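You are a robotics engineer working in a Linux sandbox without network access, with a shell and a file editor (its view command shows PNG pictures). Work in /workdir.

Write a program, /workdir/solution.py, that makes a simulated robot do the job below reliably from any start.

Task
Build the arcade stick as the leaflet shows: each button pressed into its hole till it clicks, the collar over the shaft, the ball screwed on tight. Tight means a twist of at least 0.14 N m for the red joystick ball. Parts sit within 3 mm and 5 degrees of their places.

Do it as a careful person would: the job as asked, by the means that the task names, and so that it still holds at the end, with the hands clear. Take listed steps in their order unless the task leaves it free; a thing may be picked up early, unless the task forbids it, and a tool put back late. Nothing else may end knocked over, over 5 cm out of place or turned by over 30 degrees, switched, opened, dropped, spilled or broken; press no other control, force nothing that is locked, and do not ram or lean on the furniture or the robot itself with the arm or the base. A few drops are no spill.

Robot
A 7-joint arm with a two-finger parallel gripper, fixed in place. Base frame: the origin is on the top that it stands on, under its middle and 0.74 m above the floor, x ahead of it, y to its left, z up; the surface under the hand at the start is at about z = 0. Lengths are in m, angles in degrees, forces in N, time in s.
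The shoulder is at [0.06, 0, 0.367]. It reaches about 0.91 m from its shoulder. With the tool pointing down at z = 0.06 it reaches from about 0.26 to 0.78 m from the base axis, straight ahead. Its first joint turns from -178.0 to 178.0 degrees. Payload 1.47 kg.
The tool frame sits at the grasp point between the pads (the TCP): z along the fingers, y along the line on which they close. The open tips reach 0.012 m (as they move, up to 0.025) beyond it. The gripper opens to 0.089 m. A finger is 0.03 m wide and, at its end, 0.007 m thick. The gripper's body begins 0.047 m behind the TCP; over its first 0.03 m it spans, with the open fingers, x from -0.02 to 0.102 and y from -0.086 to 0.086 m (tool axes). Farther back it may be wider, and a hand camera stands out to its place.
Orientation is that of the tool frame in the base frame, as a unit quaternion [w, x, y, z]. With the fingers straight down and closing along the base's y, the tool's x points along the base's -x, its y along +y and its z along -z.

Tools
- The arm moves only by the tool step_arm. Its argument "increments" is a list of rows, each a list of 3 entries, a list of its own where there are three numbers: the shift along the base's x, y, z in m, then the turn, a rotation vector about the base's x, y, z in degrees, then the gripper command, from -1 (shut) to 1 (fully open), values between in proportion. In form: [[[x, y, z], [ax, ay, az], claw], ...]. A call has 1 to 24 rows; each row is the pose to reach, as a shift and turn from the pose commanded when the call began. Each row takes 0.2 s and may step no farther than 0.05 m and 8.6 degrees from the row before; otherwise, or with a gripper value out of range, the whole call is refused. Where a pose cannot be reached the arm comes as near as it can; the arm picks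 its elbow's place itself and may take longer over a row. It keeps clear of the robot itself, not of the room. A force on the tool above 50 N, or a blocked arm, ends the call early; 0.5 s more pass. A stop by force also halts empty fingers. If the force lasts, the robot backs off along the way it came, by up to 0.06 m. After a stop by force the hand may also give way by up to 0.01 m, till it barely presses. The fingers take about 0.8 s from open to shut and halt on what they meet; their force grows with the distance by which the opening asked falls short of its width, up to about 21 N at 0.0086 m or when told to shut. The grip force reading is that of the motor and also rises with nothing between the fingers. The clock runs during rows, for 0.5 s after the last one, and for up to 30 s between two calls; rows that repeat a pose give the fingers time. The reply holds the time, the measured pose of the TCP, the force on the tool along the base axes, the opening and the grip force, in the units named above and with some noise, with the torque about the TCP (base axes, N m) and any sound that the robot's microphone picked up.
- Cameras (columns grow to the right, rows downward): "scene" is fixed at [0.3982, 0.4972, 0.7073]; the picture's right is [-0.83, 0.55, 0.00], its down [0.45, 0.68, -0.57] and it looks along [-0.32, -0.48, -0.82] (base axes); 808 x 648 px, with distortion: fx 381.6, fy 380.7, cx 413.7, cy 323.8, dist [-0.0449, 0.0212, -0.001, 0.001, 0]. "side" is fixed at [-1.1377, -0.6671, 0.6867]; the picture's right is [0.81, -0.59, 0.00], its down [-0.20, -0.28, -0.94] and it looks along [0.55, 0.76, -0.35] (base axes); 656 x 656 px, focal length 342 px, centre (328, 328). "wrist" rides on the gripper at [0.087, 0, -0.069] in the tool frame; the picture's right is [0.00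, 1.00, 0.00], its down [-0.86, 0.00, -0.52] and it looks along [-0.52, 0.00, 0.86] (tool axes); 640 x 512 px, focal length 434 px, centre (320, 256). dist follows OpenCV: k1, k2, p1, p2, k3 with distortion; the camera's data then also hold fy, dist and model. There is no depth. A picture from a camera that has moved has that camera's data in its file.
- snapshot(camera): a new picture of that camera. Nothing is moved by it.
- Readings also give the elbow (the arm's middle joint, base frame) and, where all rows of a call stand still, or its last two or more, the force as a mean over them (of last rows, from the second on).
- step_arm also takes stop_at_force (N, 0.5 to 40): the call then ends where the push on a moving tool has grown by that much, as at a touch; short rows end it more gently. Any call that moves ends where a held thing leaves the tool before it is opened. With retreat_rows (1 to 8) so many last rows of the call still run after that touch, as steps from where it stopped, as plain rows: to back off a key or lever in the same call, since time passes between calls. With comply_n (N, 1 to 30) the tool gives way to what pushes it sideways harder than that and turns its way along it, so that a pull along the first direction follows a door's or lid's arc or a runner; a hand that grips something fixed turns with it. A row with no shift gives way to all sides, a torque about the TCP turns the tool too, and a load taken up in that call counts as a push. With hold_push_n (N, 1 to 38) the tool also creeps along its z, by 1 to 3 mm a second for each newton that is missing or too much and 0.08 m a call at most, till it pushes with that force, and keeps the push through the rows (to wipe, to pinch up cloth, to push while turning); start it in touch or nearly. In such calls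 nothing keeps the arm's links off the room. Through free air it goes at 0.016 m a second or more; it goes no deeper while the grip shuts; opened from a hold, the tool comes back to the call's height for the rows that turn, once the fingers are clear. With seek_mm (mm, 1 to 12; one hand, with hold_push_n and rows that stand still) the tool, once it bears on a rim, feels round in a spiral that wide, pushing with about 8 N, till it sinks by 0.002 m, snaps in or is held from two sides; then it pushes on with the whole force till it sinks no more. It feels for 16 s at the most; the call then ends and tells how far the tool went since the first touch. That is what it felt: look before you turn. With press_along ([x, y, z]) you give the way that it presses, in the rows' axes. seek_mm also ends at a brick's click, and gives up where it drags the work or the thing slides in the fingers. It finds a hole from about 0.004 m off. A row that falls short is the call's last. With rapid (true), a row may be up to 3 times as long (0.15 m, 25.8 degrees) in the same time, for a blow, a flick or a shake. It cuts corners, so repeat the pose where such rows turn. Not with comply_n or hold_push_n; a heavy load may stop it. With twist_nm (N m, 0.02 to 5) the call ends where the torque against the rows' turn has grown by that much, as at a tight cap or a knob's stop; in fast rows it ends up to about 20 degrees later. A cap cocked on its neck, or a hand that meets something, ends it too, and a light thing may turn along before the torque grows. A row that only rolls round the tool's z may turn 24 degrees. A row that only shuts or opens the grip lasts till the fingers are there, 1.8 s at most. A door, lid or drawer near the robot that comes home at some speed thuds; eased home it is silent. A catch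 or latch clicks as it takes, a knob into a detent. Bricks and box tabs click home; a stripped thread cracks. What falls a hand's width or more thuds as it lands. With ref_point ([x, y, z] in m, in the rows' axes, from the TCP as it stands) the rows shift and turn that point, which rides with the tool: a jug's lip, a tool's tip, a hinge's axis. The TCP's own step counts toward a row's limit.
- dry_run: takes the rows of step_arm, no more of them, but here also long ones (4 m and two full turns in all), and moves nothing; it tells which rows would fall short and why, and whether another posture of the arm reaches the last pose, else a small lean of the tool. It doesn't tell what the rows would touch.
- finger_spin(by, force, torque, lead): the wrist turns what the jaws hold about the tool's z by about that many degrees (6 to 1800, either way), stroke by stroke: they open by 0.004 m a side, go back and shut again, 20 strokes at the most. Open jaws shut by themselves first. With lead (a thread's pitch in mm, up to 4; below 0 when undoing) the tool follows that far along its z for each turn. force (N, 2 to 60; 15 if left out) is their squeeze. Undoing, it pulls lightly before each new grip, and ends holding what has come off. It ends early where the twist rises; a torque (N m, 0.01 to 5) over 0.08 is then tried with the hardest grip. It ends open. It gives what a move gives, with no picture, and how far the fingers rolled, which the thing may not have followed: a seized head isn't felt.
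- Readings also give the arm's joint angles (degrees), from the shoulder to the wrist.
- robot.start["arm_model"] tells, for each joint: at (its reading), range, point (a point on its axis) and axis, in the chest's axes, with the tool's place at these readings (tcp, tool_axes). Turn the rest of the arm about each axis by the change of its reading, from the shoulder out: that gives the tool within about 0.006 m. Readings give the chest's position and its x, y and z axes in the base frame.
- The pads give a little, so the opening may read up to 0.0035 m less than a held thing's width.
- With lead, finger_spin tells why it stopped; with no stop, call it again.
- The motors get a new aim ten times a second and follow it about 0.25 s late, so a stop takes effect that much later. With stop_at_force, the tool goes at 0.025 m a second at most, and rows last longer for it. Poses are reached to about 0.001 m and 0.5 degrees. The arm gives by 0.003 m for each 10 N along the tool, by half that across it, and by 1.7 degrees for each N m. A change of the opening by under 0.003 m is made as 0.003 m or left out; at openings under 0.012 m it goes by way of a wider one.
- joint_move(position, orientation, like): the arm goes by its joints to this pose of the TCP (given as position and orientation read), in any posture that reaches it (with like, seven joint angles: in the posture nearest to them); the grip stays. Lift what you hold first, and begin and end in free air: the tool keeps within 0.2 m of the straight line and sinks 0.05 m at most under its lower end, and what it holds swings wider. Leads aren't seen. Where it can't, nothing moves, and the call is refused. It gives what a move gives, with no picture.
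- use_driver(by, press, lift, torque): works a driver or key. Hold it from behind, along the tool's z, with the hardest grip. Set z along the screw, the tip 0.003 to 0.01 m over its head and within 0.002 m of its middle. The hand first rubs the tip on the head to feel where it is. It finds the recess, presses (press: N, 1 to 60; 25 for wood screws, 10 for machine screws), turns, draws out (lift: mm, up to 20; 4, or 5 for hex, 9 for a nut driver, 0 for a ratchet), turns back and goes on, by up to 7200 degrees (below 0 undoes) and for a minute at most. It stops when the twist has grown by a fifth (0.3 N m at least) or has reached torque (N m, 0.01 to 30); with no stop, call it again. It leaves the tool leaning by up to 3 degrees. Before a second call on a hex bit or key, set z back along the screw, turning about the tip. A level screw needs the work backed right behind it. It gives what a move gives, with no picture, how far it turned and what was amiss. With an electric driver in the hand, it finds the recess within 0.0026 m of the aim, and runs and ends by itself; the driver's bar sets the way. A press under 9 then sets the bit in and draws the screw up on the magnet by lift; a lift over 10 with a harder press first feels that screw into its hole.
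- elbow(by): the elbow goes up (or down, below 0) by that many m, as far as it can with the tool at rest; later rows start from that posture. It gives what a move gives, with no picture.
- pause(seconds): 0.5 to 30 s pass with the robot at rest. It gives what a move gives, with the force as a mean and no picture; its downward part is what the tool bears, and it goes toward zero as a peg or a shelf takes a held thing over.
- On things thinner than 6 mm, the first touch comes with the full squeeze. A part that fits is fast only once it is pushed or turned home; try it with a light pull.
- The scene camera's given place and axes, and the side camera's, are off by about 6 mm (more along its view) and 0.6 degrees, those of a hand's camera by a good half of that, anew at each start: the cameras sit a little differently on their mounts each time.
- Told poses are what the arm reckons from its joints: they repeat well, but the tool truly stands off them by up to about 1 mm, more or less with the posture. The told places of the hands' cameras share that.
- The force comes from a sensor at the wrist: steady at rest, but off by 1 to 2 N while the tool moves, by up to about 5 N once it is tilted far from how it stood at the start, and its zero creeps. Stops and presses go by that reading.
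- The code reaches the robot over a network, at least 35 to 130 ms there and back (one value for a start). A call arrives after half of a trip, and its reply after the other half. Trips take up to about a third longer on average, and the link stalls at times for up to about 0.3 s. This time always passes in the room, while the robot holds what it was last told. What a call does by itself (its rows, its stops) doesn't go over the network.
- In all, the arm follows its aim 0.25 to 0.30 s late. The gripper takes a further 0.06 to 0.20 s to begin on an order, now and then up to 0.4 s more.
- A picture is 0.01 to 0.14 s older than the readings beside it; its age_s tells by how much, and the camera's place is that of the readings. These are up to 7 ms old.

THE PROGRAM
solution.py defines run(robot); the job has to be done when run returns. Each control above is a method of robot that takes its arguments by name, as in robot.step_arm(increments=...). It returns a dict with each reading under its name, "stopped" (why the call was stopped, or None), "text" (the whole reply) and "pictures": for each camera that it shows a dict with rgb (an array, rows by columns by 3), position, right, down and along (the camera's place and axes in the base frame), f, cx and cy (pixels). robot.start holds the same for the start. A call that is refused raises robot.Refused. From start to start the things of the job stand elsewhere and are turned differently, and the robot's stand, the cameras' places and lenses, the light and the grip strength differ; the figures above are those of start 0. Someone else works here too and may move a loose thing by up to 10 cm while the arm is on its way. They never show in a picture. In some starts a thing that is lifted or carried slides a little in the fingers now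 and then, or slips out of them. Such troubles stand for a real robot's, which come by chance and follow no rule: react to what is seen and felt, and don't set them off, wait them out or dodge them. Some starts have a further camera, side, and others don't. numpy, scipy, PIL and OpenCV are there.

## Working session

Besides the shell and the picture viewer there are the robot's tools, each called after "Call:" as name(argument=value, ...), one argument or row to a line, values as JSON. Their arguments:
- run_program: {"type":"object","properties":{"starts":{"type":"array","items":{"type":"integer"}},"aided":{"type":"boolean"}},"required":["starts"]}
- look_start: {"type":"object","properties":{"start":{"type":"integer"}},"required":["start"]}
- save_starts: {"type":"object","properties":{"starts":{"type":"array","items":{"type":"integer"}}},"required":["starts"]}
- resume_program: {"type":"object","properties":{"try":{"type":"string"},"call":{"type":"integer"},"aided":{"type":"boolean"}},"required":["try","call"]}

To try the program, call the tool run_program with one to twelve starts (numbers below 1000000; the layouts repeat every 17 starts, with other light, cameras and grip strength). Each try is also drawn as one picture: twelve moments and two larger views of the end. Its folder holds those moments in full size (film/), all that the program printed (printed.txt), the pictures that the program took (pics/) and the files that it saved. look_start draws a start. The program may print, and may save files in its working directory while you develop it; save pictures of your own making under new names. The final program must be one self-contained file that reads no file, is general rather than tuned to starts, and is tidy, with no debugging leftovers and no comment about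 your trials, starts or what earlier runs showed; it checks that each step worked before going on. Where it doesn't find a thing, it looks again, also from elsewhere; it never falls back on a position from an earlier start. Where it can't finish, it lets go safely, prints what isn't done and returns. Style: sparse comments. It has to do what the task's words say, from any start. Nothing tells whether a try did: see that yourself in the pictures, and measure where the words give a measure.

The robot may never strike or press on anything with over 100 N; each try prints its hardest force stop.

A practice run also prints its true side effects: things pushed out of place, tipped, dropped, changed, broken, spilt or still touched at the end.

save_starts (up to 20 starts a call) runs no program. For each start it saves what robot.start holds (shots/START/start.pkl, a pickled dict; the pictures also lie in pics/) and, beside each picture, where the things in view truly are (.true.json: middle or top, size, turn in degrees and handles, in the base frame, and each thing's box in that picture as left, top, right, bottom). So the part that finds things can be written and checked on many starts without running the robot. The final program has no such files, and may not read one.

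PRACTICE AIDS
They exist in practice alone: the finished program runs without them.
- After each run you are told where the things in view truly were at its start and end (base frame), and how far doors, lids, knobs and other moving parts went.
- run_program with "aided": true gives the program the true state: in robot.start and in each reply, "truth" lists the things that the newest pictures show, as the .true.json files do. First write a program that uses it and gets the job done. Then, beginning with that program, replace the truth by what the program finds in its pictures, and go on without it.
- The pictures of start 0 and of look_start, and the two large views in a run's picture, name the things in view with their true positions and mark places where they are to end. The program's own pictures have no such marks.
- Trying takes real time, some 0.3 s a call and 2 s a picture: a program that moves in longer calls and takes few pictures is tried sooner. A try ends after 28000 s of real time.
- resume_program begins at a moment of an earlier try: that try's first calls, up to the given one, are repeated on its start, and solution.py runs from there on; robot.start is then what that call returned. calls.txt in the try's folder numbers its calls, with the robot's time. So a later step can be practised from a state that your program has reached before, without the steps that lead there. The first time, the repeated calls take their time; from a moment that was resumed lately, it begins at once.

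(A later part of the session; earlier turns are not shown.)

View /workdir/v/scene0.jpg

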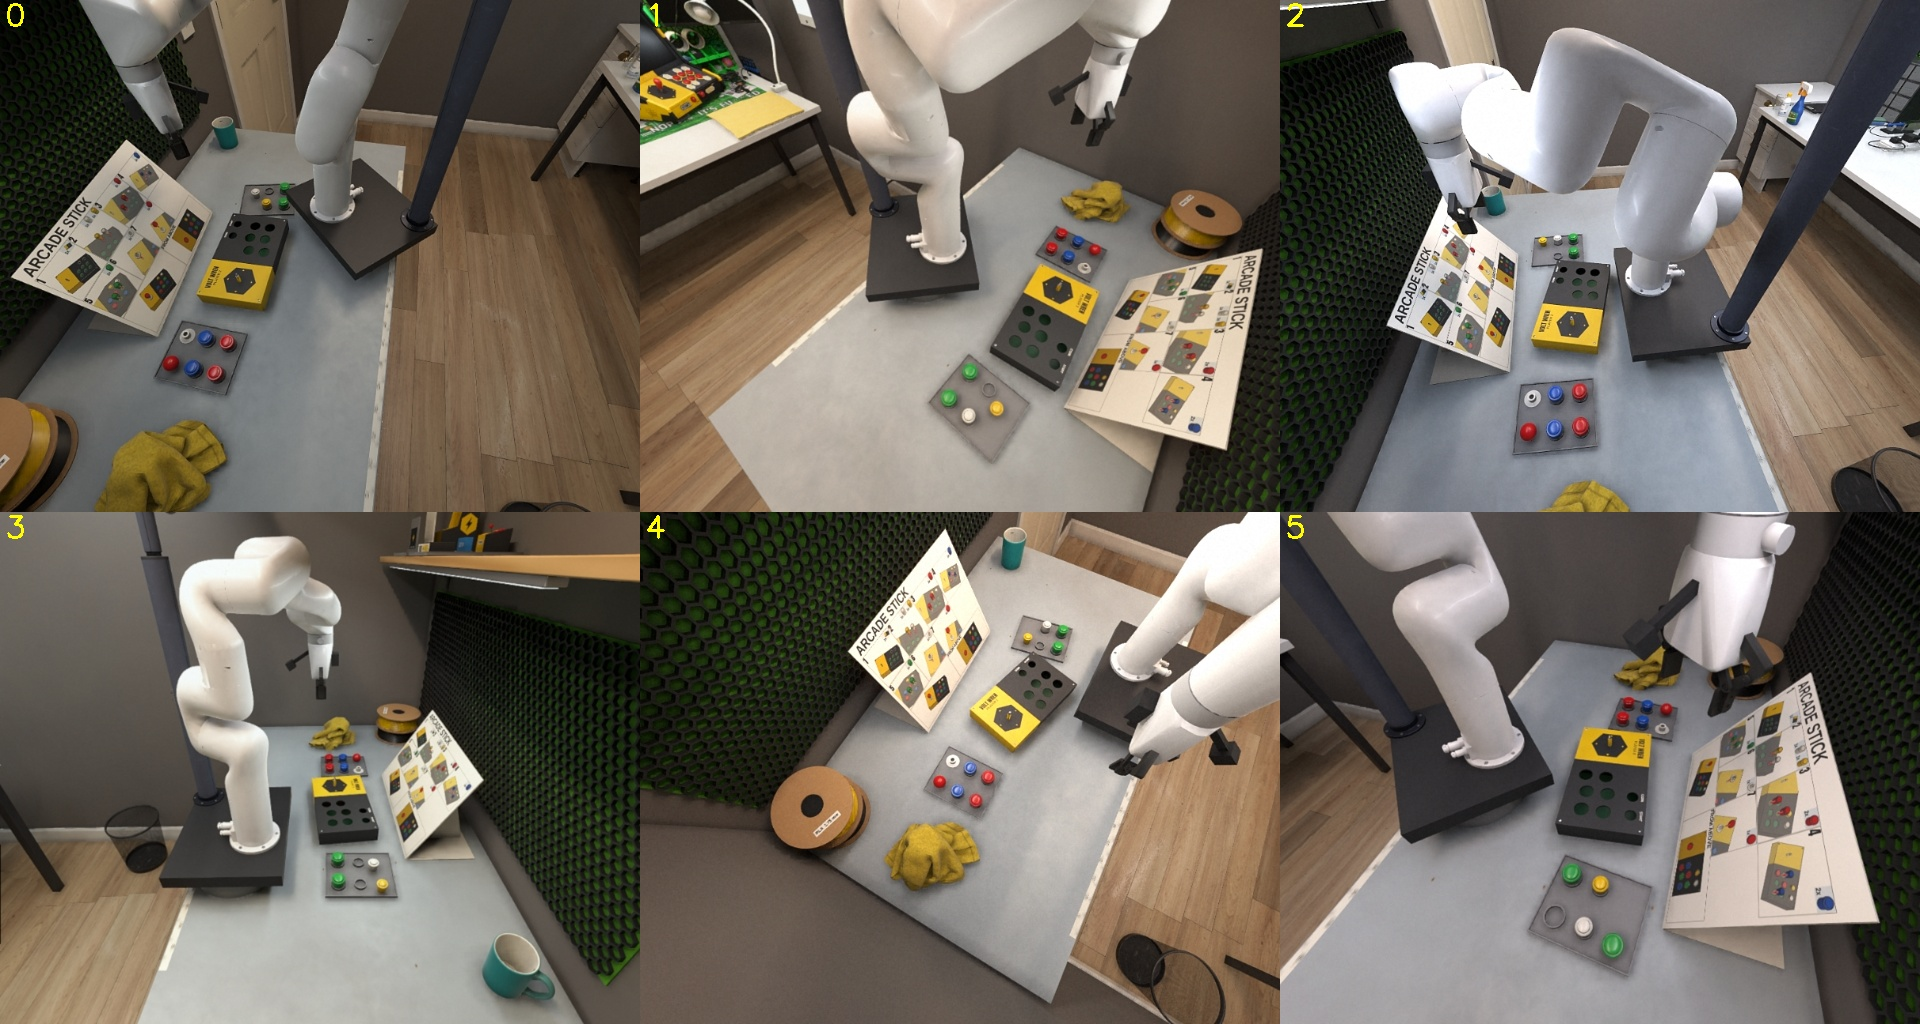

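View /workdir/v/scene1.jpg

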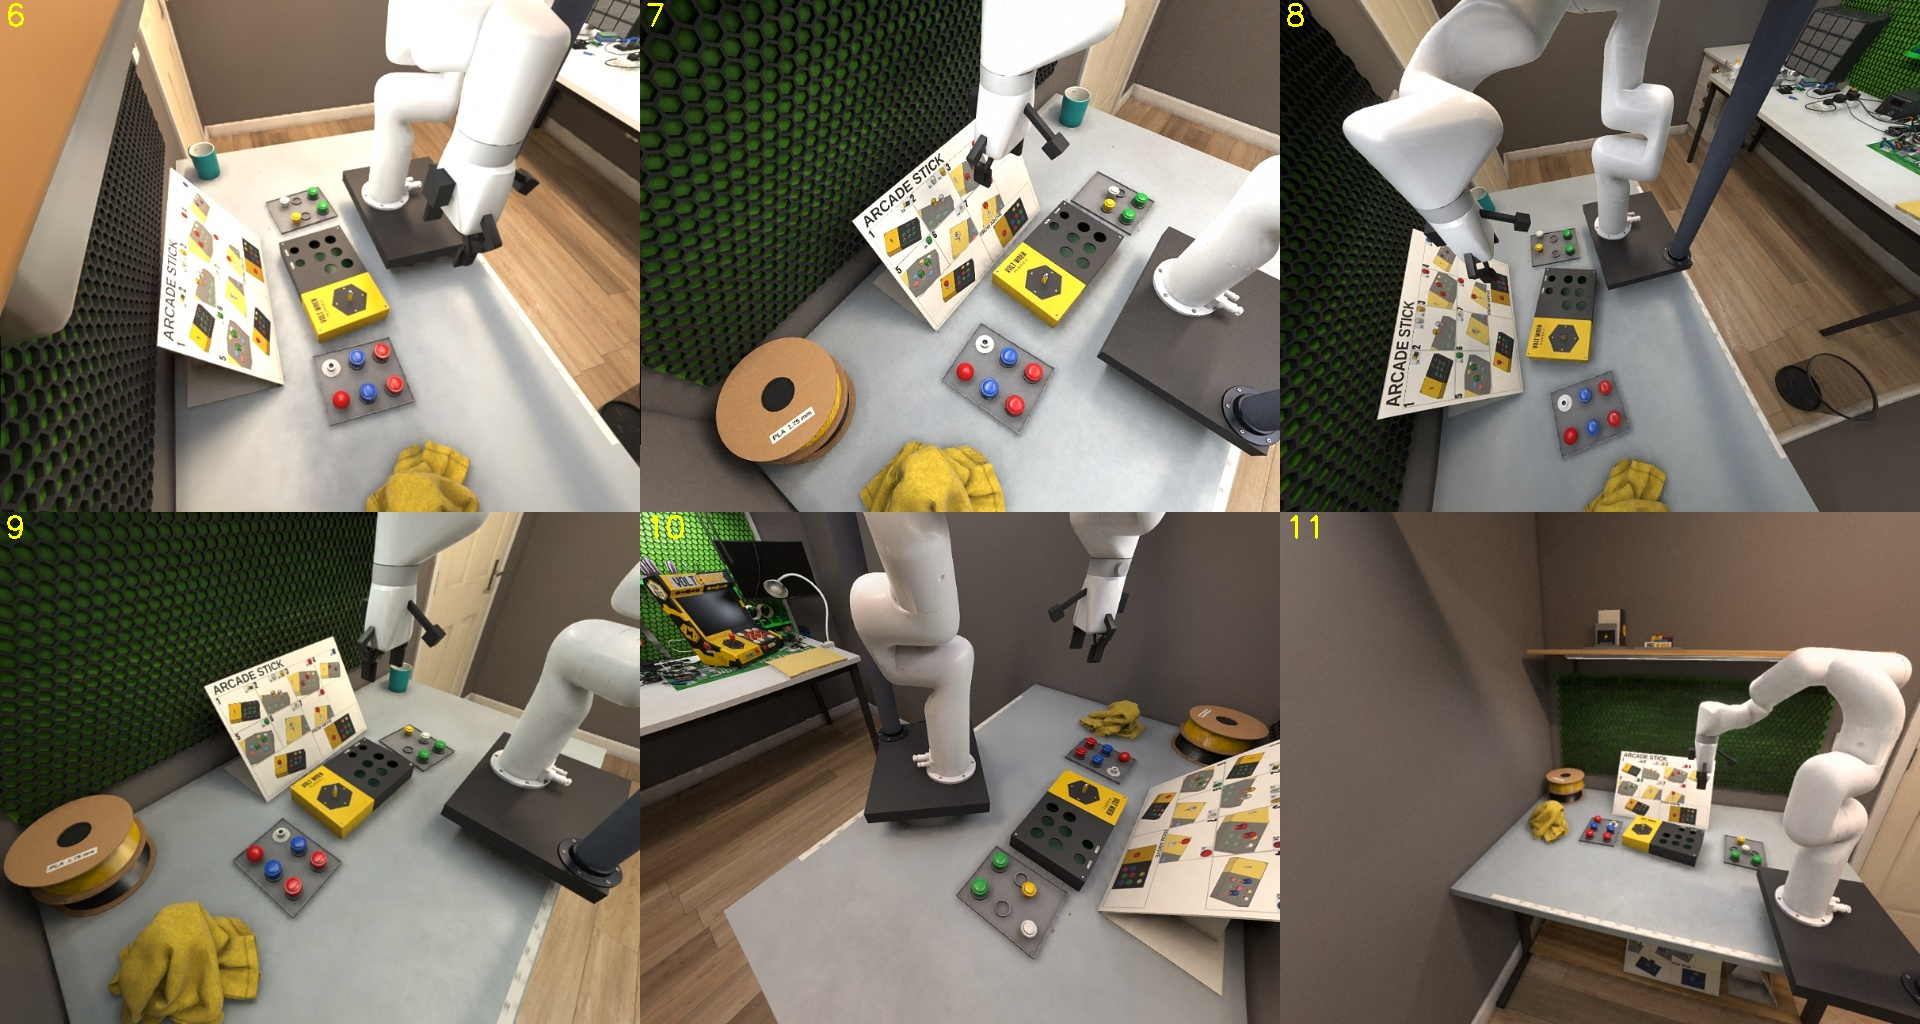

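View /workdir/v/scene2.jpg

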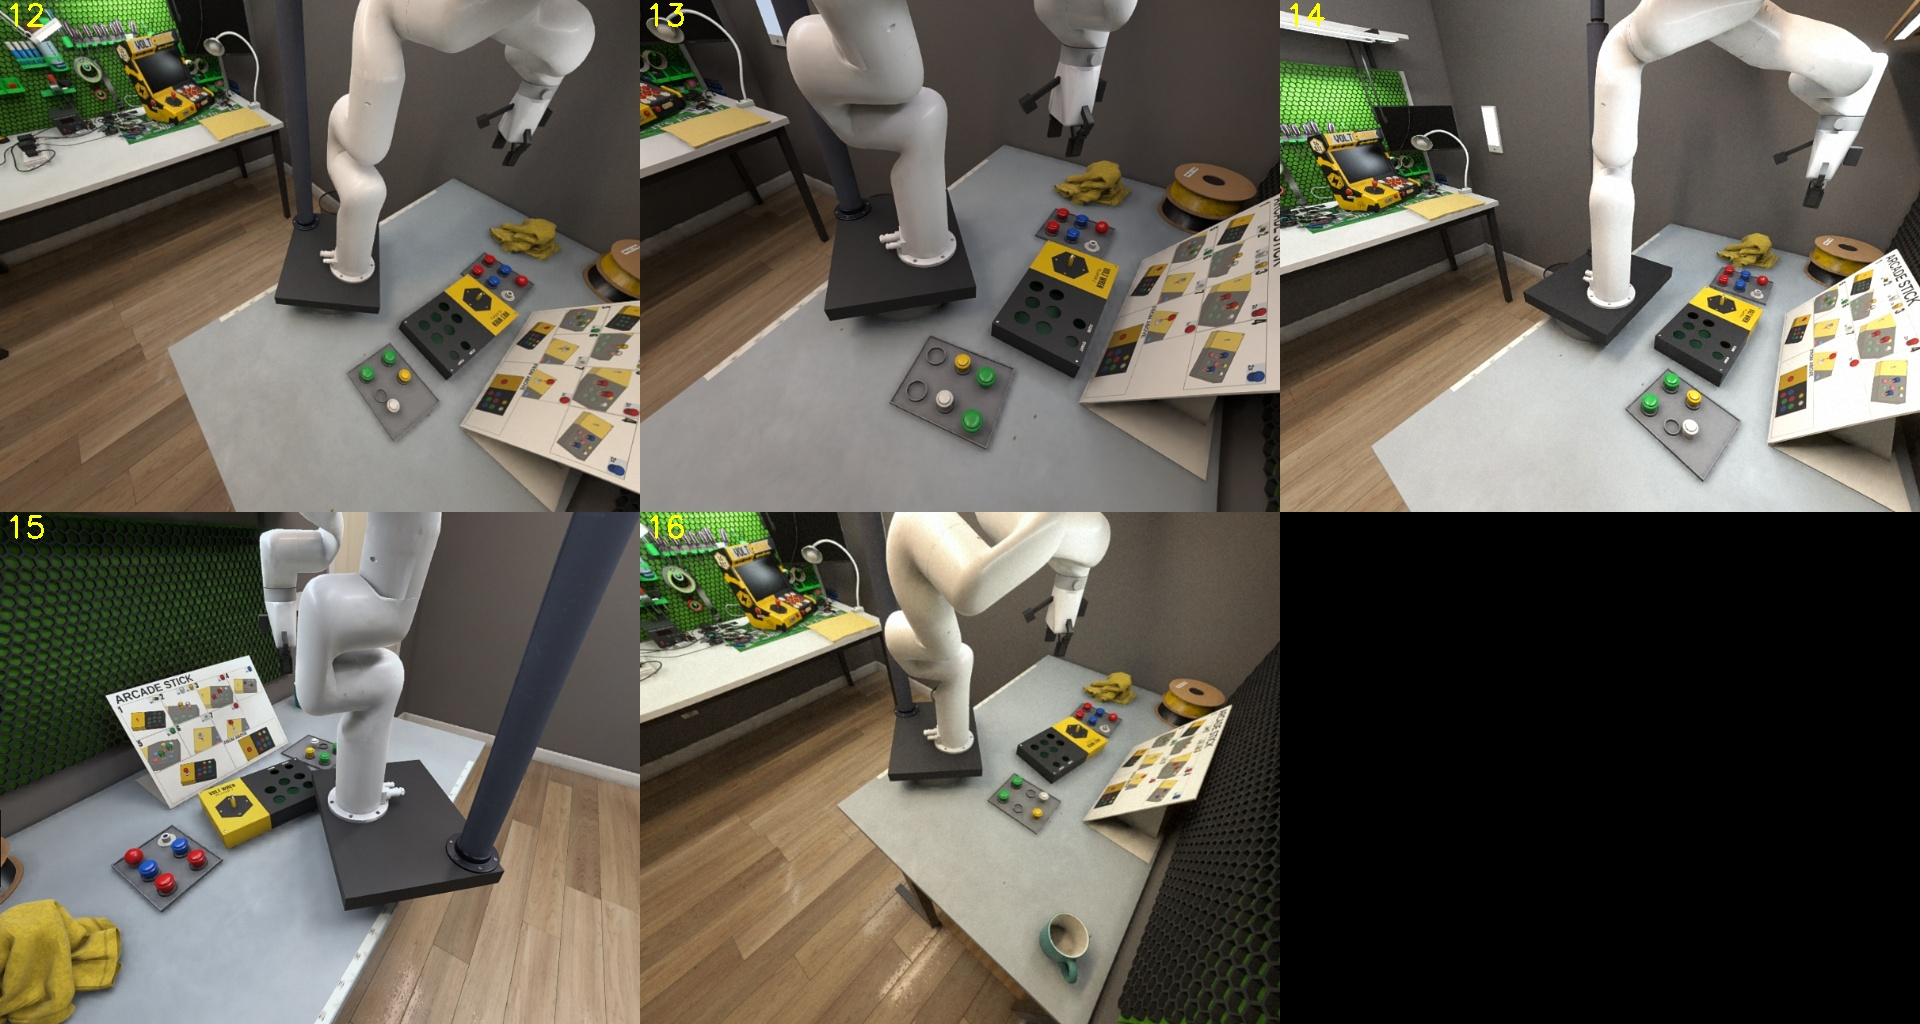

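View /workdir/v/wrist0.jpg

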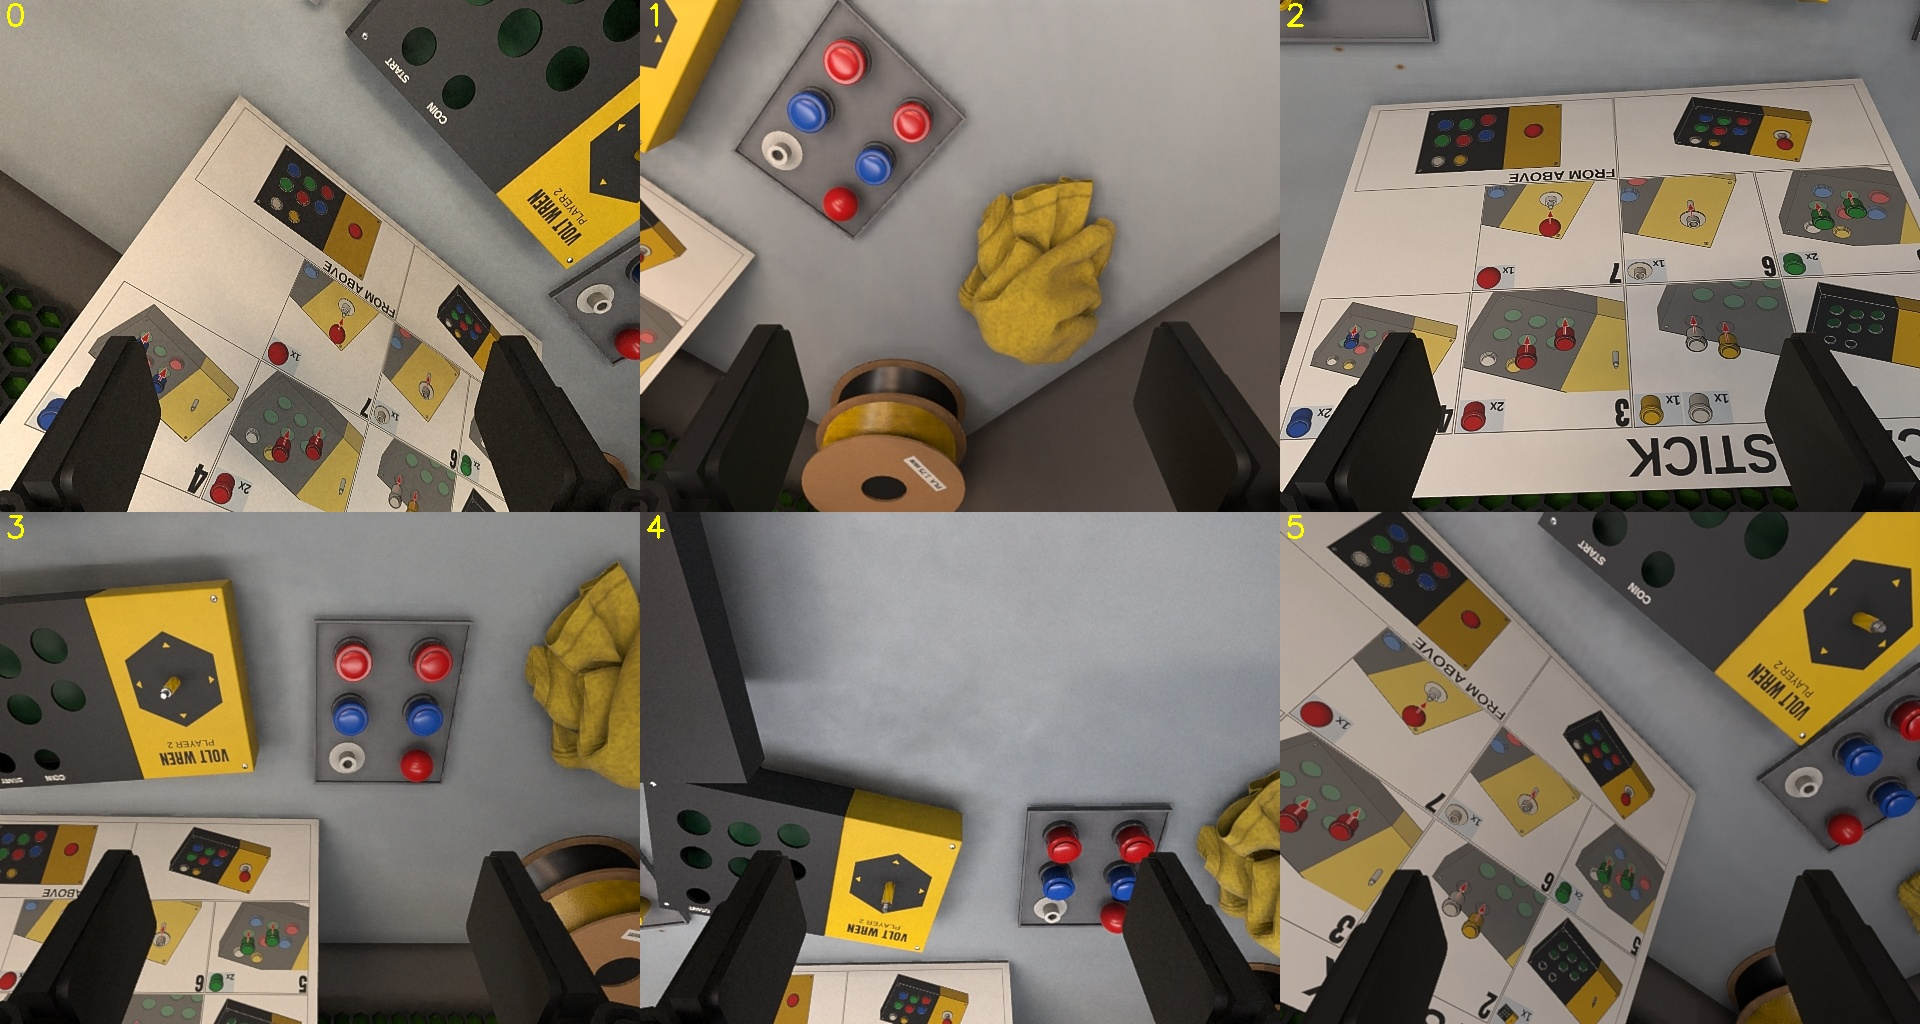

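View /workdir/v/wrist1.jpg

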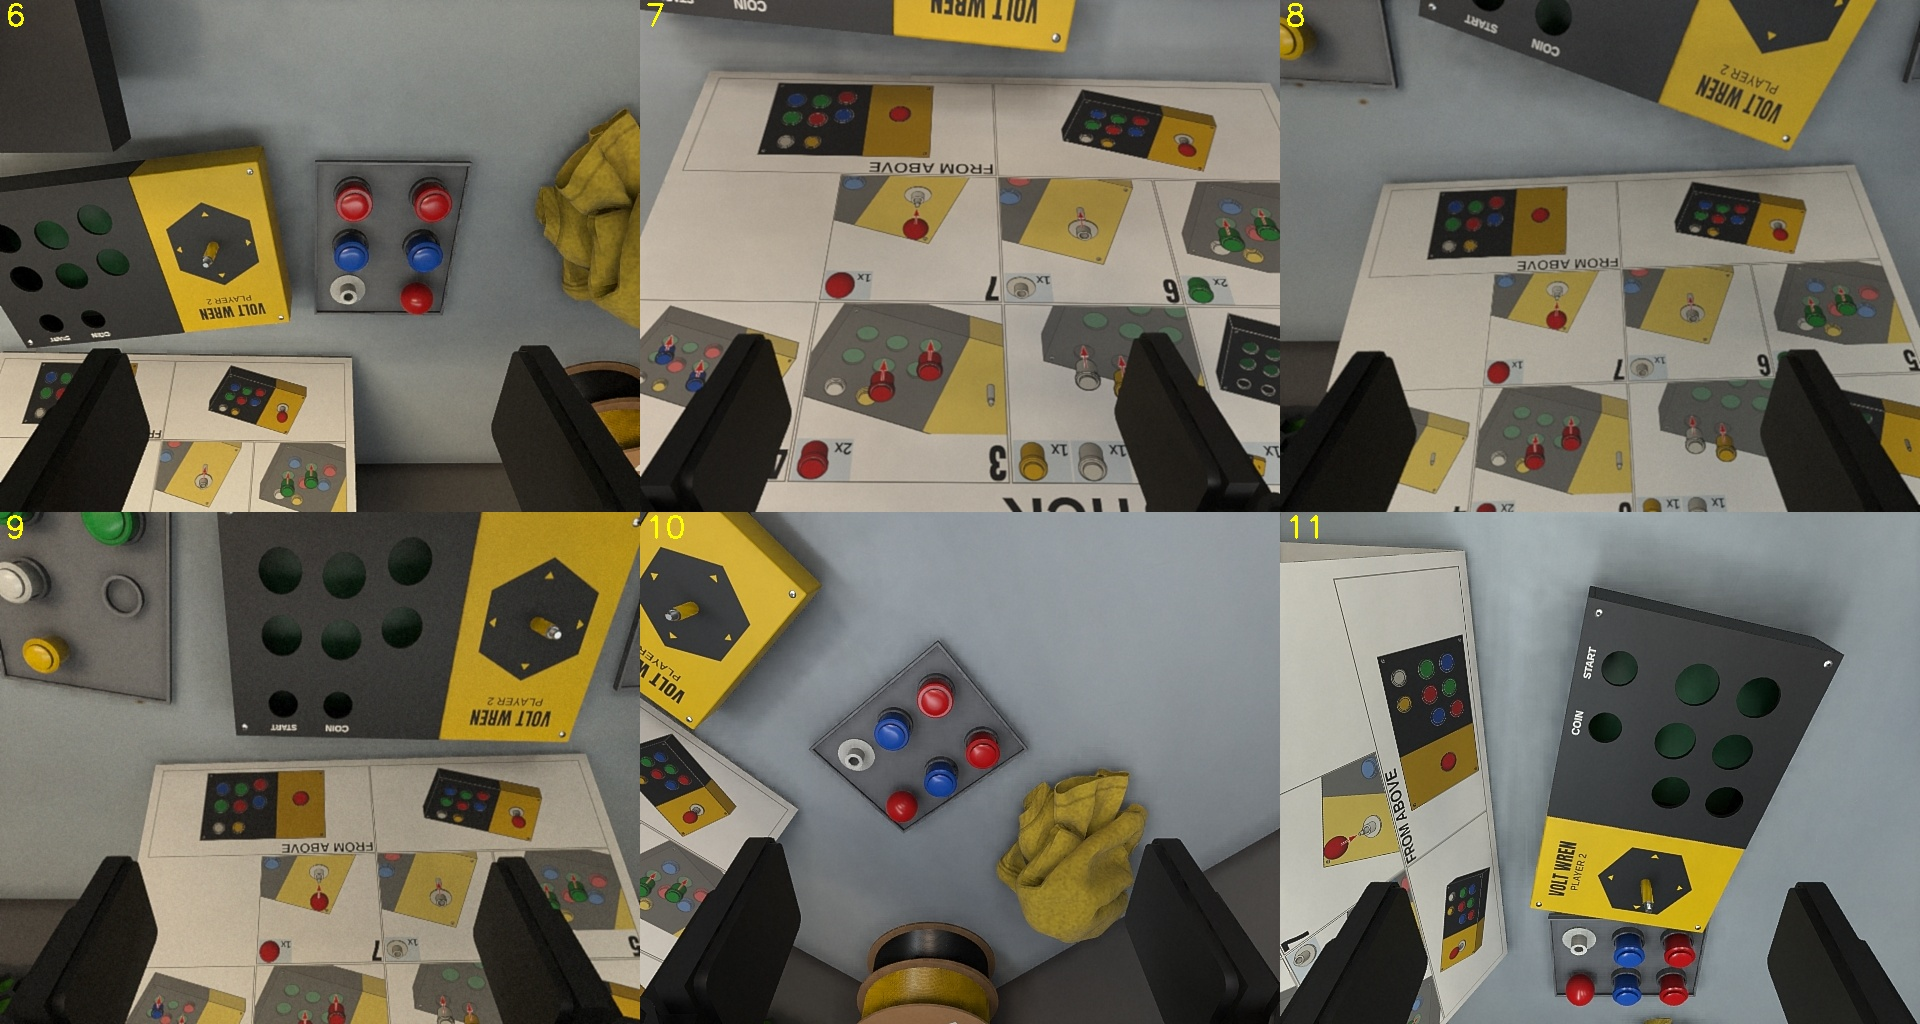

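Call:
look_start(
  start=9,
)

```text
time: 0.0
position: [0.3616, 0.1573, 0.3027]
orientation: [0.0, -0.001, 1.0, 0.0]
ft_force: [0.0, 0.0, 0.0]
wrist_torque: [0.0, 0.0, 0.0]
grip_width: 0.0887
finger_force: 0.0
joint angles: [58.6, -27.3, -28.4, 143.9, -14.4, 61.2, -140.1]
elbow: [0.0329, -0.0921, 0.649]
chest position: [-0.0001, 0.0, 0.3669]
chest axes: [[1.0, 0.0004, 0.0], [-0.0004, 1.0, 0.0], [0.0, 0.0, 1.0]]
pictures: runs/002_start9/pics/000_scene.png, runs/002_start9/pics/000_wrist.png, runs/002_start9/pics/000_side.png
```

View /workdir/runs/002_start9/pics/000_wrist.png

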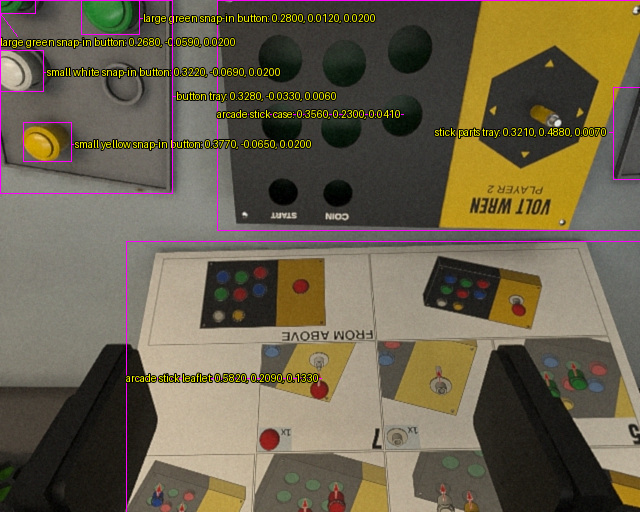

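View /workdir/shots/9/pics/000_scene.png

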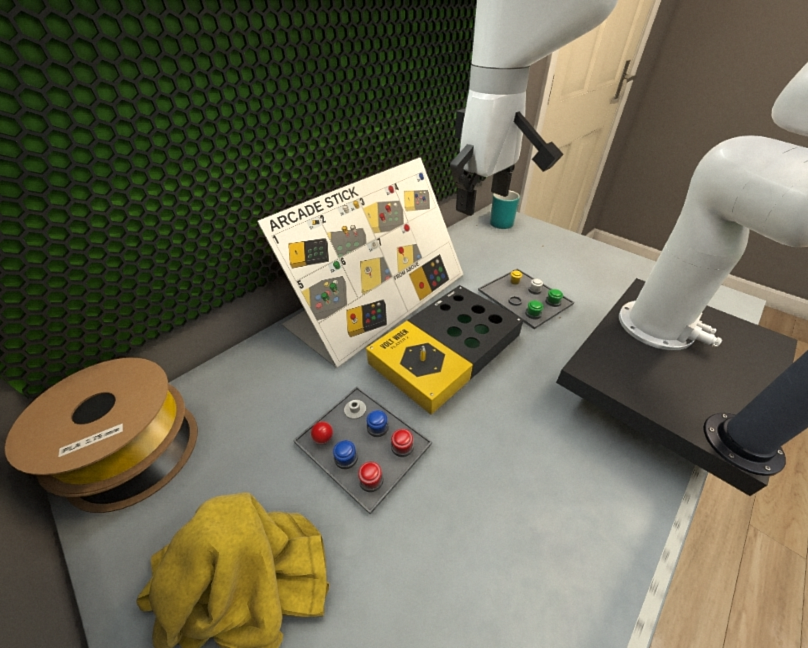

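```bash
cd /workdir; python3 -c "
import pickle,numpy as np
for s in range(17):
    d=pickle.load(open(f'shots/{s}/start.pkl','rb'))
    from scipy.spatial.transform import Rotation as R
    q=d['orientation']; Rm=R.from_quat([q[1],q[2],q[3],q[0]]).as_matrix()
    w=d['pictures']['wrist']
    print(s, np.round(Rm.T@(w['position']-d['position']),4), np.round(Rm.T@w['along'],3), d['pictures']['scene']['model'] if 'model' in d['pictures']['scene'] else None, d['pictures']['scene'].get('dist'), d['grip_width'])
"
```

```text
0 [ 0.0863 -0.0005 -0.0692] [-0.517 -0.001  0.856] radial [-0.0449  0.0212 -0.001   0.001   0.    ] 0.0887
1 [ 0.0874  0.0004 -0.0689] [-0.517 -0.001  0.856] radial [-0.0449  0.0212 -0.001   0.001   0.    ] 0.0888
2 [ 0.0865  0.0008 -0.0688] [-0.518 -0.     0.855] radial [-0.0449  0.0212 -0.001   0.001   0.    ] 0.0888
3 [ 0.0864  0.0002 -0.069 ] [-0.517 -0.001  0.856] radial [-0.0449  0.0212 -0.001   0.001   0.    ] 0.0887
4 [ 0.0868  0.001  -0.0692] [-0.517 -0.001  0.856] radial [-0.0449  0.0212 -0.001   0.001   0.    ] 0.0889
5 [ 0.0861  0.0002 -0.0692] [-0.517  0.002  0.856] radial [-0.0449  0.0212 -0.001   0.001   0.    ] 0.0887
6 [ 0.087  -0.0008 -0.0691] [-0.518  0.     0.855] radial [-0.0449  0.0212 -0.001   0.001   0.    ] 0.0887
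7 [ 0.087 -0.001 -0.069] [-0.517  0.     0.856] radial [-0.0449  0.0212 -0.001   0.001   0.    ] 0.089
8 [ 0.087   0.0005 -0.0688] [-0.518 -0.001  0.855] radial [-0.0449  0.0212 -0.001   0.001   0.    ] 0.0888
9 [ 0.0871 -0.0002 -0.0691] [-0.517 -0.     0.856] radial [-0.0449  0.0212 -0.001   0.001   0.    ] 0.0887
10 [ 0.0861  0.0002 -0.0688] [-0.519  0.     0.855] radial [-0.0449  0.0212 -0.001   0.001   0.    ] 0.0889
11 [ 0.0873 -0.0007 -0.0691] [-0.516 -0.001  0.857] radial [-0.0449  0.0212 -0.001   0.001   0.    ] 0.0889
12 [ 0.0871 -0.0005 -0.069 ] [-0.516 -0.001  0.856] radial [-0.0449  0.0212 -0.001   0.001   0.    ] 0.0887
13 [ 0.0872 -0.0003 -0.0688] [-0.517 -0.001  0.856] radial [-0.0449  0.0212 -0.001   0.001   0.    ] 0.0888
14 [ 0.0859  0.0002 -0.0664] [-0.517  0.     0.856] radial [-0.0449  0.0212 -0.001   0.001   0.    ] 0.0887
15 [ 0.0874 -0.0001 -0.0692] [-0.517 -0.     0.856] radial [-0.0449  0.0212 -0.001   0.001   0.    ] 0.0887
16 [ 0.0871 -0.0007 -0.0691] [-0.518  0.002  0.856] radial [-0.0449  0.0212 -0.001   0.001   0.    ] 0.0888
```

```bash
cd /workdir; cat > base.py <<'EOF'
import pickle
import numpy as np
from scipy.spatial.transform import Rotation as Rot

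def rot_of(q):
    return Rot.from_quat([q[1], q[2], q[3], q[0]])

def down(yaw, pitch=0.0):
    return Rot.from_euler('z', yaw, degrees=True) * Rot.from_euler('y', 180 + pitch, degrees=True)

class Arm:
    def __init__(self, robot):
        self.robot = robot; self.r = robot.start; self.claw = 1.0; self.log = []
    @property
    def p(self): return np.array(self.r['position'])
    @property
    def R(self): return rot_of(self.r['orientation'])
    def step(self, rows, **kw):
        self.r = self.robot.step_arm(increments=rows, **kw)
        return self.r
    def rows(self, p, R=None, claw=None, ds=0.04, da=8.0):
        d = np.array(p) - self.p
        rv = np.degrees(((R if R is not None else self.R) * self.R.inv()).as_rotvec())
        n = int(max(1, np.ceil(np.linalg.norm(d) / ds), np.ceil(np.linalg.norm(rv) / da)))
        c = self.claw if claw is None else claw
        return [[(d * k / n).tolist(), (rv * k / n).tolist(), c] for k in range(1, n + 1)]
    def go(self, p, R=None, claw=None, ds=0.04, **kw):
        if claw is not None: self.claw = claw
        for _ in range(4):
            rows = self.rows(p, R, None, ds)
            self.step(rows[:24], **kw)
            if len(rows) <= 24 or self.r['stopped']: break
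        return self.r
    def snap(self, tag, cam='wrist'):
        s = self.robot.snapshot(camera=cam)
        self.log.append((tag, s))
        return s
    def show(self, tag=''):
        r = self.r
        print(tag, 't', r['time'], r['position'], r['orientation'], 'F', r['ft_force'], 'T', r['wrist_torque'], 'w', r['grip_width'], r['finger_force'], 'J', r.get('joint angles'), r['stopped'])
    def save(self):
        pickle.dump(self.log, open('log.pkl', 'wb'))
EOF
cat base.py > solution.py; cat >> solution.py <<'EOF'

def run(robot):
    a = Arm(robot)
    print([m for m in dir(robot) if not m.startswith('_')])
    print(robot.start.keys())
    print(robot.start.get('truth'))
    c = np.array([0.356, 0.23, 0.0])
    a.go(c + [0.03, 0, 0.25], down(0))
    print(a.r['text']); print(a.r.keys(), list(a.r['pictures']))
    s = a.snap('case'); print(s['text'], s.keys())
    a.go(c + [0.02, -0.05, 0.15], down(0)); a.show(); a.snap('holes')
    a.go(c + [0.0, 0.08, 0.15], down(0)); a.show(); a.snap('shaft')
    a.go(c + [0.0, 0.08, 0.11], down(0)); a.show(); a.snap('shaft')
    a.go(c + [0.0, 0.0, 0.22], down(0))
    a.go(c + [0.0, 0.0, 0.22], down(70)); a.show(); a.snap('case')
    a.go(c + [0.0, -0.05, 0.15], down(70)); a.show(); a.snap('case')
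    a.go(c + [0.0, 0.0, 0.22], down(140)); a.show(); a.snap('case')
    a.go(c + [0.0, -0.05, 0.17], down(140)); a.show(); a.snap('case')
    a.go(c + [0.0, 0.0, 0.22], down(0)); a.show()
    a.go([0.35, 0.488, 0.18], down(0)); a.show(); a.snap('tray')
    a.go([0.378, 0.455, 0.08], down(0)); a.show(); a.snap('collar')
    a.go([0.374, 0.527, 0.08], down(0)); a.show(); a.snap('ball')
    a.go([0.30, 0.49, 0.12], down(0, -30)); a.show(); a.snap('low')
    a.go([0.35, 0.488, 0.2], down(0)); a.show()
    a.go([0.35, -0.033, 0.2], down(0)); a.show(); a.snap('tray2')
    a.go([0.377, -0.065, 0.08], down(0)); a.show(); a.snap('yellow')
    a.go([0.35, -0.033, 0.2], down(0))
    a.go([0.42, 0.21, 0.3], down(0, -25)); a.show(); a.snap('leaflet')
    for yaw in (0, 90):
      for tgt in ([0.22, 0.0, 0.06], [0.18, 0.0, 0.06], [0.098, -0.225, 0.04]):
        rows = a.rows(tgt, down(yaw))
        try:
            r = robot.dry_run(increments=[rows[-1]])
            print(yaw, tgt, r['text'], [k for k in r])
        except robot.Refused as e:
            print('refused', e)
    a.save()
EOF
```

```text
(no output)
```

Call:
run_program(
  starts=[9],
  aided=true,
)

```text
start 9: the program ran to its end; ended at 37 s after 40 calls; force stops 0; side effects: none; picture: runs/003_start9/film.png
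truly, at the start (base frame, m): arcade stick case middle [0.356, 0.23, 0.041], turned -91.0 degrees; white dust collar middle [0.378, 0.455, 0.013], turned -86.0 degrees; red joystick ball middle [0.374, 0.527, 0.022], turned -86.0 degrees; large red snap-in button middle [0.264, 0.52, 0.02], turned -86.0 degrees; large blue snap-in button middle [0.323, 0.452, 0.02], turned -86.0 degrees; large green snap-in button middle [0.28, 0.012, 0.02], turned -100.0 degrees; large red snap-in button middle [0.268, 0.448, 0.02], turned -86.0 degrees; large blue snap-in button middle [0.319, 0.523, 0.02], turned -86.0 degrees; large green snap-in button middle [0.268, -0.059, 0.02], turned -100.0 degrees; small yellow snap-in button middle [0.377, -0.065, 0.02], turned -31.0 degrees; small white snap-in button middle [0.322, -0.069, 0.02], turned -100.0 degrees; arcade stick leaflet middle [0.582, 0.209, 0.133], turned -88.0 degrees; button tray middle [0.328, -0.033, 0.006], turned -100.0 degrees; stick parts tray middle [0.321, 0.488, 0.007], turned -86.0 degrees
truly, at the end (base frame, m): arcade stick case middle [0.356, 0.23, 0.041], turned -91.0 degrees; white dust collar middle [0.378, 0.455, 0.013], turned -86.0 degrees; red joystick ball middle [0.374, 0.527, 0.022], turned -86.0 degrees; large red snap-in button middle [0.264, 0.52, 0.02], turned -86.0 degrees; large blue snap-in button middle [0.323, 0.452, 0.02], turned -86.0 degrees; large green snap-in button middle [0.28, 0.012, 0.02], turned -100.0 degrees; large red snap-in button middle [0.268, 0.448, 0.02], turned -86.0 degrees; large blue snap-in button middle [0.319, 0.523, 0.02], turned -86.0 degrees; large green snap-in button middle [0.268, -0.059, 0.02], turned -100.0 degrees; small yellow snap-in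 button middle [0.377, -0.065, 0.02], turned -31.0 degrees; small white snap-in button middle [0.322, -0.069, 0.02], turned -100.0 degrees; arcade stick leaflet middle [0.582, 0.209, 0.133], turned -88.0 degrees; button tray middle [0.328, -0.033, 0.006], turned -100.0 degrees; stick parts tray middle [0.321, 0.488, 0.007], turned -86.0 degrees
51.1, -26.8, 89.7, 28.9, 46.3, -137.7] None
 t 23.1 [0.301, 0.4899, 0.1201] [0.256, -0.001, 0.967, 0.002] F [0.0, 0.3, 0.3] T [-0.05, 0.02, -0.01] w 0.0887 0.0 J [122.2, 46.7, -51.6, 120.1, 14.4, 22.6, -110.6] None
 t 25.4 [0.3486, 0.4883, 0.1994] [0.002, -0.001, 1.0, 0.002] F [0.2, -0.1, 0.0] T [0.0, 0.03, 0.01] w 0.0887 0.1 J [92.3, 32.5, -38.4, 102.4, 24.5, 53.4, -136.6] None
 t 29.6 [0.3508, -0.0331, 0.1999] [-0.001, 0.0, 1.0, -0.002] F [0.0, 0.4, 0.3] T [-0.07, 0.02, 0.0] w 0.0887 0.1 J [51.2, -41.9, -61.5, 158.9, -46.2, 54.7, -151.5] None
 t 31.8 [0.3766, -0.0648, 0.0809] [-0.001, 0.0, 1.0, -0.002] F [0.0, 0.2, 0.5] T [-0.04, 0.01, 0.0] w 0.0887 0.1 J [94.1, -27.7, -117.5, 153.0, -63.1, 27.8, -146.2] None
 t 36.2 [0.4205, 0.209, 0.2995] [0.216, -0.001, 0.976, 0.001] F [0.0, 0.1, 0.6] T [-0.03, 0.05, 0.0] w 0.0887 0.1 J [65.3, -23.2, -29.9, 147.8, -42.7, 39.0, -114.0] None
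0 [0.22, 0.0, 0.06] would fall short: row 1 (row 1: the arm would meet the robot's body; short by 0.047 m and 3.0 degrees; no clear posture reaches the last pose from here; it does with the tool turned by [0.0, 15.0, 0.0] degrees about the base axes) ['stopped', 'text', 'would fall short', 'truth', 'pictures']
0 [0.18, 0.0, 0.06] would fall short: row 1 (row 1: the arm would meet the robot's body; short by 0.134 m and 8.0 degrees; no clear posture reaches the last pose from here) ['stopped', 'text', 'would fall short', 'truth', 'pictures']
0 [0.098, -0.225, 0.04] would fall short: row 1 (row 1: joint 2, 4 at its end (1 is at the shoulder); short by 0.339 m and 13.0 degrees; another posture of the arm reaches the last pose) ['stopped', 'text', 'would fall short', 'truth', 'pictures']
90 [0.22, 0.0, 0.06] would fall short: row 1 (row 1: joint 7 at its end (1 is at the shoulder); short by 0.126 m and 31.0 degrees; no clear posture reaches the last pose from here; it does with the tool turned by [-11.0, 11.0, 0.0] degrees about the base axes) ['stopped', 'text', 'would fall short', 'truth', 'pictures']
90 [0.18, 0.0, 0.06] would fall short: row 1 (row 1: joint 4, 7 at its end (1 is at the shoulder); short by 0.14 m and 32.0 degrees; no clear posture reaches the last pose from here) ['stopped', 'text', 'would fall short', 'truth', 'pictures']
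90 [0.098, -0.225, 0.04] would fall short: row 1 (row 1: joint 2, 4 at its end (1 is at the shoulder); short by 0.346 m and 53.0 degrees; another posture of the arm reaches the last pose) ['stopped', 'text', 'would fall short', 'truth', 'pictures']
```

```bash
cd /workdir; ls runs/003_start9 runs/003_start9/pics | head -60; cut -c1-600 runs/003_start9/printed.txt | head -60; head -20 runs/003_start9/calls.txt | cut -c1-200
```

```text
runs/003_start9:
calls.txt
film
film.png
log.pkl
pics
printed.txt
solution.py

runs/003_start9/pics:
000_scene.json
000_scene.png
000_side.json
000_side.png
000_wrist.json
000_wrist.png
002_wrist.json
002_wrist.png
004_wrist.json
004_wrist.png
006_wrist.json
006_wrist.png
008_wrist.json
008_wrist.png
012_wrist.json
012_wrist.png
014_wrist.json
014_wrist.png
016_wrist.json
016_wrist.png
019_wrist.json
019_wrist.png
023_wrist.json
023_wrist.png
025_wrist.json
025_wrist.png
027_wrist.json
027_wrist.png
029_wrist.json
029_wrist.png
033_wrist.json
033_wrist.png
036_wrist.json
036_wrist.png
039_wrist.json
039_wrist.png
['Refused', 'start']
dict_keys(['stopped', 'text', 'time', 'position', 'orientation', 'ft_force', 'wrist_torque', 'grip_width', 'finger_force', 'joint angles', 'elbow', 'chest position', 'chest axes', 'truth', 'pictures', 'arm_model'])
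[{'name': 'arcade stick case', 'centre': [0.356, 0.23, 0.041], 'size': [0.28, 0.17, 0.082], 'yaw': -91.0, 'tilt': 0, 'foot_top_z': [0.0, 0.082]}, {'name': 'white dust collar', 'centre': [0.378, 0.455, 0.013], 'size': [0.038, 0.038, 0.016], 'yaw': -86.0, 'tilt': 0, 'foot_top_z': [0.005, 0.021]}, {'name': 'red joystick ball', 'centre': [0.374, 0.527, 0.022], 'size': [0.035, 0.035, 0.034], 'yaw': -86.0, 'tilt': 0, 'foot_top_z': [0.005, 0.039]}, {'name': 'large red snap-in button', 'centre': [0.264, 0.52, 0.02], 'size': [0.034, 0.034, 0.031], 'yaw': -86.0, 'tilt': 0, 'foot_top_z': [0.005, 0.036]},
time: 1.3
position: [0.3853, 0.23, 0.2501]
orientation: [-0.001, -0.001, 1.0, -0.001]
ft_force: [0.1, -0.1, 0.3]
wrist_torque: [0.02, 0.02, 0.02]
grip_width: 0.0887
finger_force: 0.1
joint angles: [64.7, -8.5, -29.0, 138.5, -5.5, 49.2, -140.5]
elbow: [0.0839, -0.0092, 0.6638]
joints allow a turn about the tool's z of: [320.0, -70.0]
chest position: [-0.0001, 0.0, 0.3669]
chest axes: [[1.0, 0.0, 0.0], [0.0, 1.0, 0.0], [0.0, 0.0, 1.0]]
dict_keys(['stopped', 'text', 'time', 'position', 'orientation', 'ft_force', 'wrist_torque', 'grip_width', 'finger_force', 'joint angles', 'elbow', "joints allow a turn about the tool's z of", 'chest position', 'chest axes', 'truth', 'pictures']) []
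taken dict_keys(['stopped', 'text', 'taken', 'truth', 'pictures'])
 t 2.5 [0.3769, 0.1798, 0.1498] [-0.001, 0.0, 1.0, 0.0] F [-0.1, -0.2, 0.1] T [0.02, -0.02, 0.0] w 0.0887 0.1 J [61.7, 0.7, -32.0, 150.6, 0.9, 28.8, -151.2] None
 t 4.0 [0.3555, 0.3107, 0.1498] [0.0, 0.0, 1.0, -0.001] F [0.1, 0.1, 0.1] T [-0.02, 0.0, 0.01] w 0.0887 0.0 J [68.1, 11.4, -21.2, 137.2, 7.4, 32.4, -139.0] None
 t 4.8 [0.3565, 0.31, 0.1105] [0.0, 0.0, 1.0, 0.002] F [-0.1, 0.0, 0.6] T [0.0, -0.01, 0.01] w 0.0887 0.0 J [69.2, 18.1, -21.4, 137.3, 15.2, 26.3, -144.8] None
 t 8.8 [0.356, 0.23, 0.2196] [-0.001, -0.572, 0.82, -0.001] F [0.0, -0.1, 0.5] T [0.01, 0.01, 0.01] w 0.0887 0.1 J [118.9, -41.1, -77.7, 141.8, -48.1, 59.8, -175.4] None
 t 10.1 [0.3554, 0.1803, 0.1496] [0.0, -0.573, 0.82, -0.001] F [-0.3, 0.2, 0.1] T [-0.04, -0.05, 0.01] w 0.0887 0.1 J [116.1, -44.6, -89.5, 149.1, -62.3, 52.6, -174.1] None
 t 11.3 [0.3561, 0.19, 0.1632] [0.003, -0.663, 0.748, 0.002] F [-0.1, 0.1, 0.1] T [-0.02, -0.01, 0.01] w 0.0887 0.1 J [122.8, -100.1, -80.2, 145.3, -87.7, 103.5, -175.7] None
 t 12.1 [0.356, 0.1889, 0.1623] [-0.003, -0.663, 0.749, 0.0] F [-0.1, 0.0, 0.3] T [0.0, -0.02, 0.01] w 0.0887 0.0 J [123.3, -100.8, -80.0, 144.9, -87.9, 104.8, -175.4] None
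 t 15.0 [0.356, 0.2299, 0.2202] [-0.001, 0.001, 1.0, -0.001] F [0.0, -0.4, 0.2] T [0.05, 0.01, 0.01] w 0.0887 0.0 J [132.2, -88.0, -73.4, 138.1, -76.1, 99.6, -88.2] None
 t 18.5 [0.35, 0.4882, 0.1796] [0.002, 0.001, 1.0, -0.001] F [0.2, 0.2, 0.2] T [-0.03, 0.03, 0.01] w 0.0887 0.0 J [88.0, 33.2, -33.0, 102.9, 22.5, 50.6, -135.2] None
 t 19.8 [0.3777, 0.4547, 0.0799] [0.001, -0.001, 1.0, 0.001] F [-0.2, 0.0, 0.6] T [0.0, -0.02, 0.0] w 0.0887 0.0 J [80.8, 42.3, -27.6, 106.5, 30.0, 38.5, -144.7] None
 t 20.8 [0.374, 0.527, 0.0803] [0.001, 0.0, 1.0, -0.001] F [0.2, 0.2, 0.4] T [-0.02, 0.01, 0.01] w 0.0887 0.0 J [80.8, 51.1, -26.8, 89.7, 28.9, 46.3, -137.7] None
 t 23.1 [0.301, 0.4899, 0.1201] [0.256, -0.001, 0.967, 0.002] F [0.0, 0.3, 0.3] T [-0.05, 0.02, -0.01] w 0.0887 0.0 J [122.2, 46.7, -51.6, 120.1, 14.4, 22.6, -110.6] None
 t 25.4 [0.3486, 0.4883, 0.1994] [0.002, -0.001, 1.0, 0.002] F [0.2, -0.1, 0.0] T [0.0, 0.03, 0.01] w 0.0887 0.1 J [92.3, 32.5, -38.4, 102.4, 24.5, 53.4, -136.6] None
 t 29.6 [0.3508, -0.0331, 0.1999] [-0.001, 0.0, 1.0, -0.002] F [0.0, 0.4, 0.3] T [-0.07, 0.02, 0.0] w 0.0887 0.1 J [51.2, -41.9, -61.5, 158.9, -46.2, 54.7, -151.5] None
 t 31.8 [0.3766, -0.0648, 0.0809] [-0.001, 0.0, 1.0, -0.002] F [0.0, 0.2, 0.5] T [-0.04, 0.01, 0.0] w 0.0887 0.1 J [94.1, -27.7, -117.5, 153.0, -63.1, 27.8, -146.2] None
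 t 36.2 [0.4205, 0.209, 0.2995] [0.216, -0.001, 0.976, 0.001] F [0.0, 0.1, 0.6] T [-0.03, 0.05, 0.0] w 0.0887 0.1 J [65.3, -23.2, -29.9, 147.8, -42.7, 39.0, -114.0] None
0 [0.22, 0.0, 0.06] would fall short: row 1 (row 1: the arm would meet the robot's body; short by 0.047 m and 3.0 degrees; no clear posture reaches the last pose from here; it does with the tool turned by [0.0, 15.0, 0.0] degrees about the base axes) ['stopped', 'text', 'would fall short', 'truth', 'pictures']
0 [0.18, 0.0, 0.06] would fall short: row 1 (row 1: the arm would meet the robot's body; short by 0.134 m and 8.0 degrees; no clear posture reaches the last pose from here) ['stopped', 'text', 'would fall short', 'truth', 'pictures']
0 [0.098, -0.225, 0.04] would fall short: row 1 (row 1: joint 2, 4 at its end (1 is at the shoulder); short by 0.339 m and 13.0 degrees; another posture of the arm reaches the last pose) ['stopped', 'text', 'would fall short', 'truth', 'pictures']
90 [0.22, 0.0, 0.06] would fall short: row 1 (row 1: joint 7 at its end (1 is at the shoulder); short by 0.126 m and 31.0 degrees; no clear posture reaches the last pose from here; it does with the tool turned by [-11.0, 11.0, 0.0] degrees about the base axes) ['stopped', 'text', 'would fall short', 'truth', 'pictures']
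90 [0.18, 0.0, 0.06] would fall short: row 1 (row 1: joint 4, 7 at its end (1 is at the shoulder); short by 0.14 m and 32.0 degrees; no clear posture reaches the last pose from here) ['stopped', 'text', 'would fall short', 'truth', 'pictures']
90 [0.098, -0.225, 0.04] would fall short: row 1 (row 1: joint 2, 4 at its end (1 is at the shoulder); short by 0.346 m and 53.0 degrees; another posture of the arm reaches the last pose) ['stopped', 'text', 'would fall short', 'truth', 'pictures']
1 1.3 s step_arm
2 1.3 s snapshot
3 2.5 s step_arm
4 2.6 s snapshot
5 4.0 s step_arm
6 4.0 s snapshot
7 4.8 s step_arm
8 4.9 s snapshot
9 6.3 s step_arm
10 8.8 s step_arm
11 8.9 s snapshot
12 10.1 s step_arm
13 10.2 s snapshot
14 11.3 s step_arm
15 11.3 s snapshot
16 12.1 s step_arm
17 12.2 s snapshot
18 15.0 s step_arm
19 18.5 s step_arm
20 18.6 s snapshot
```

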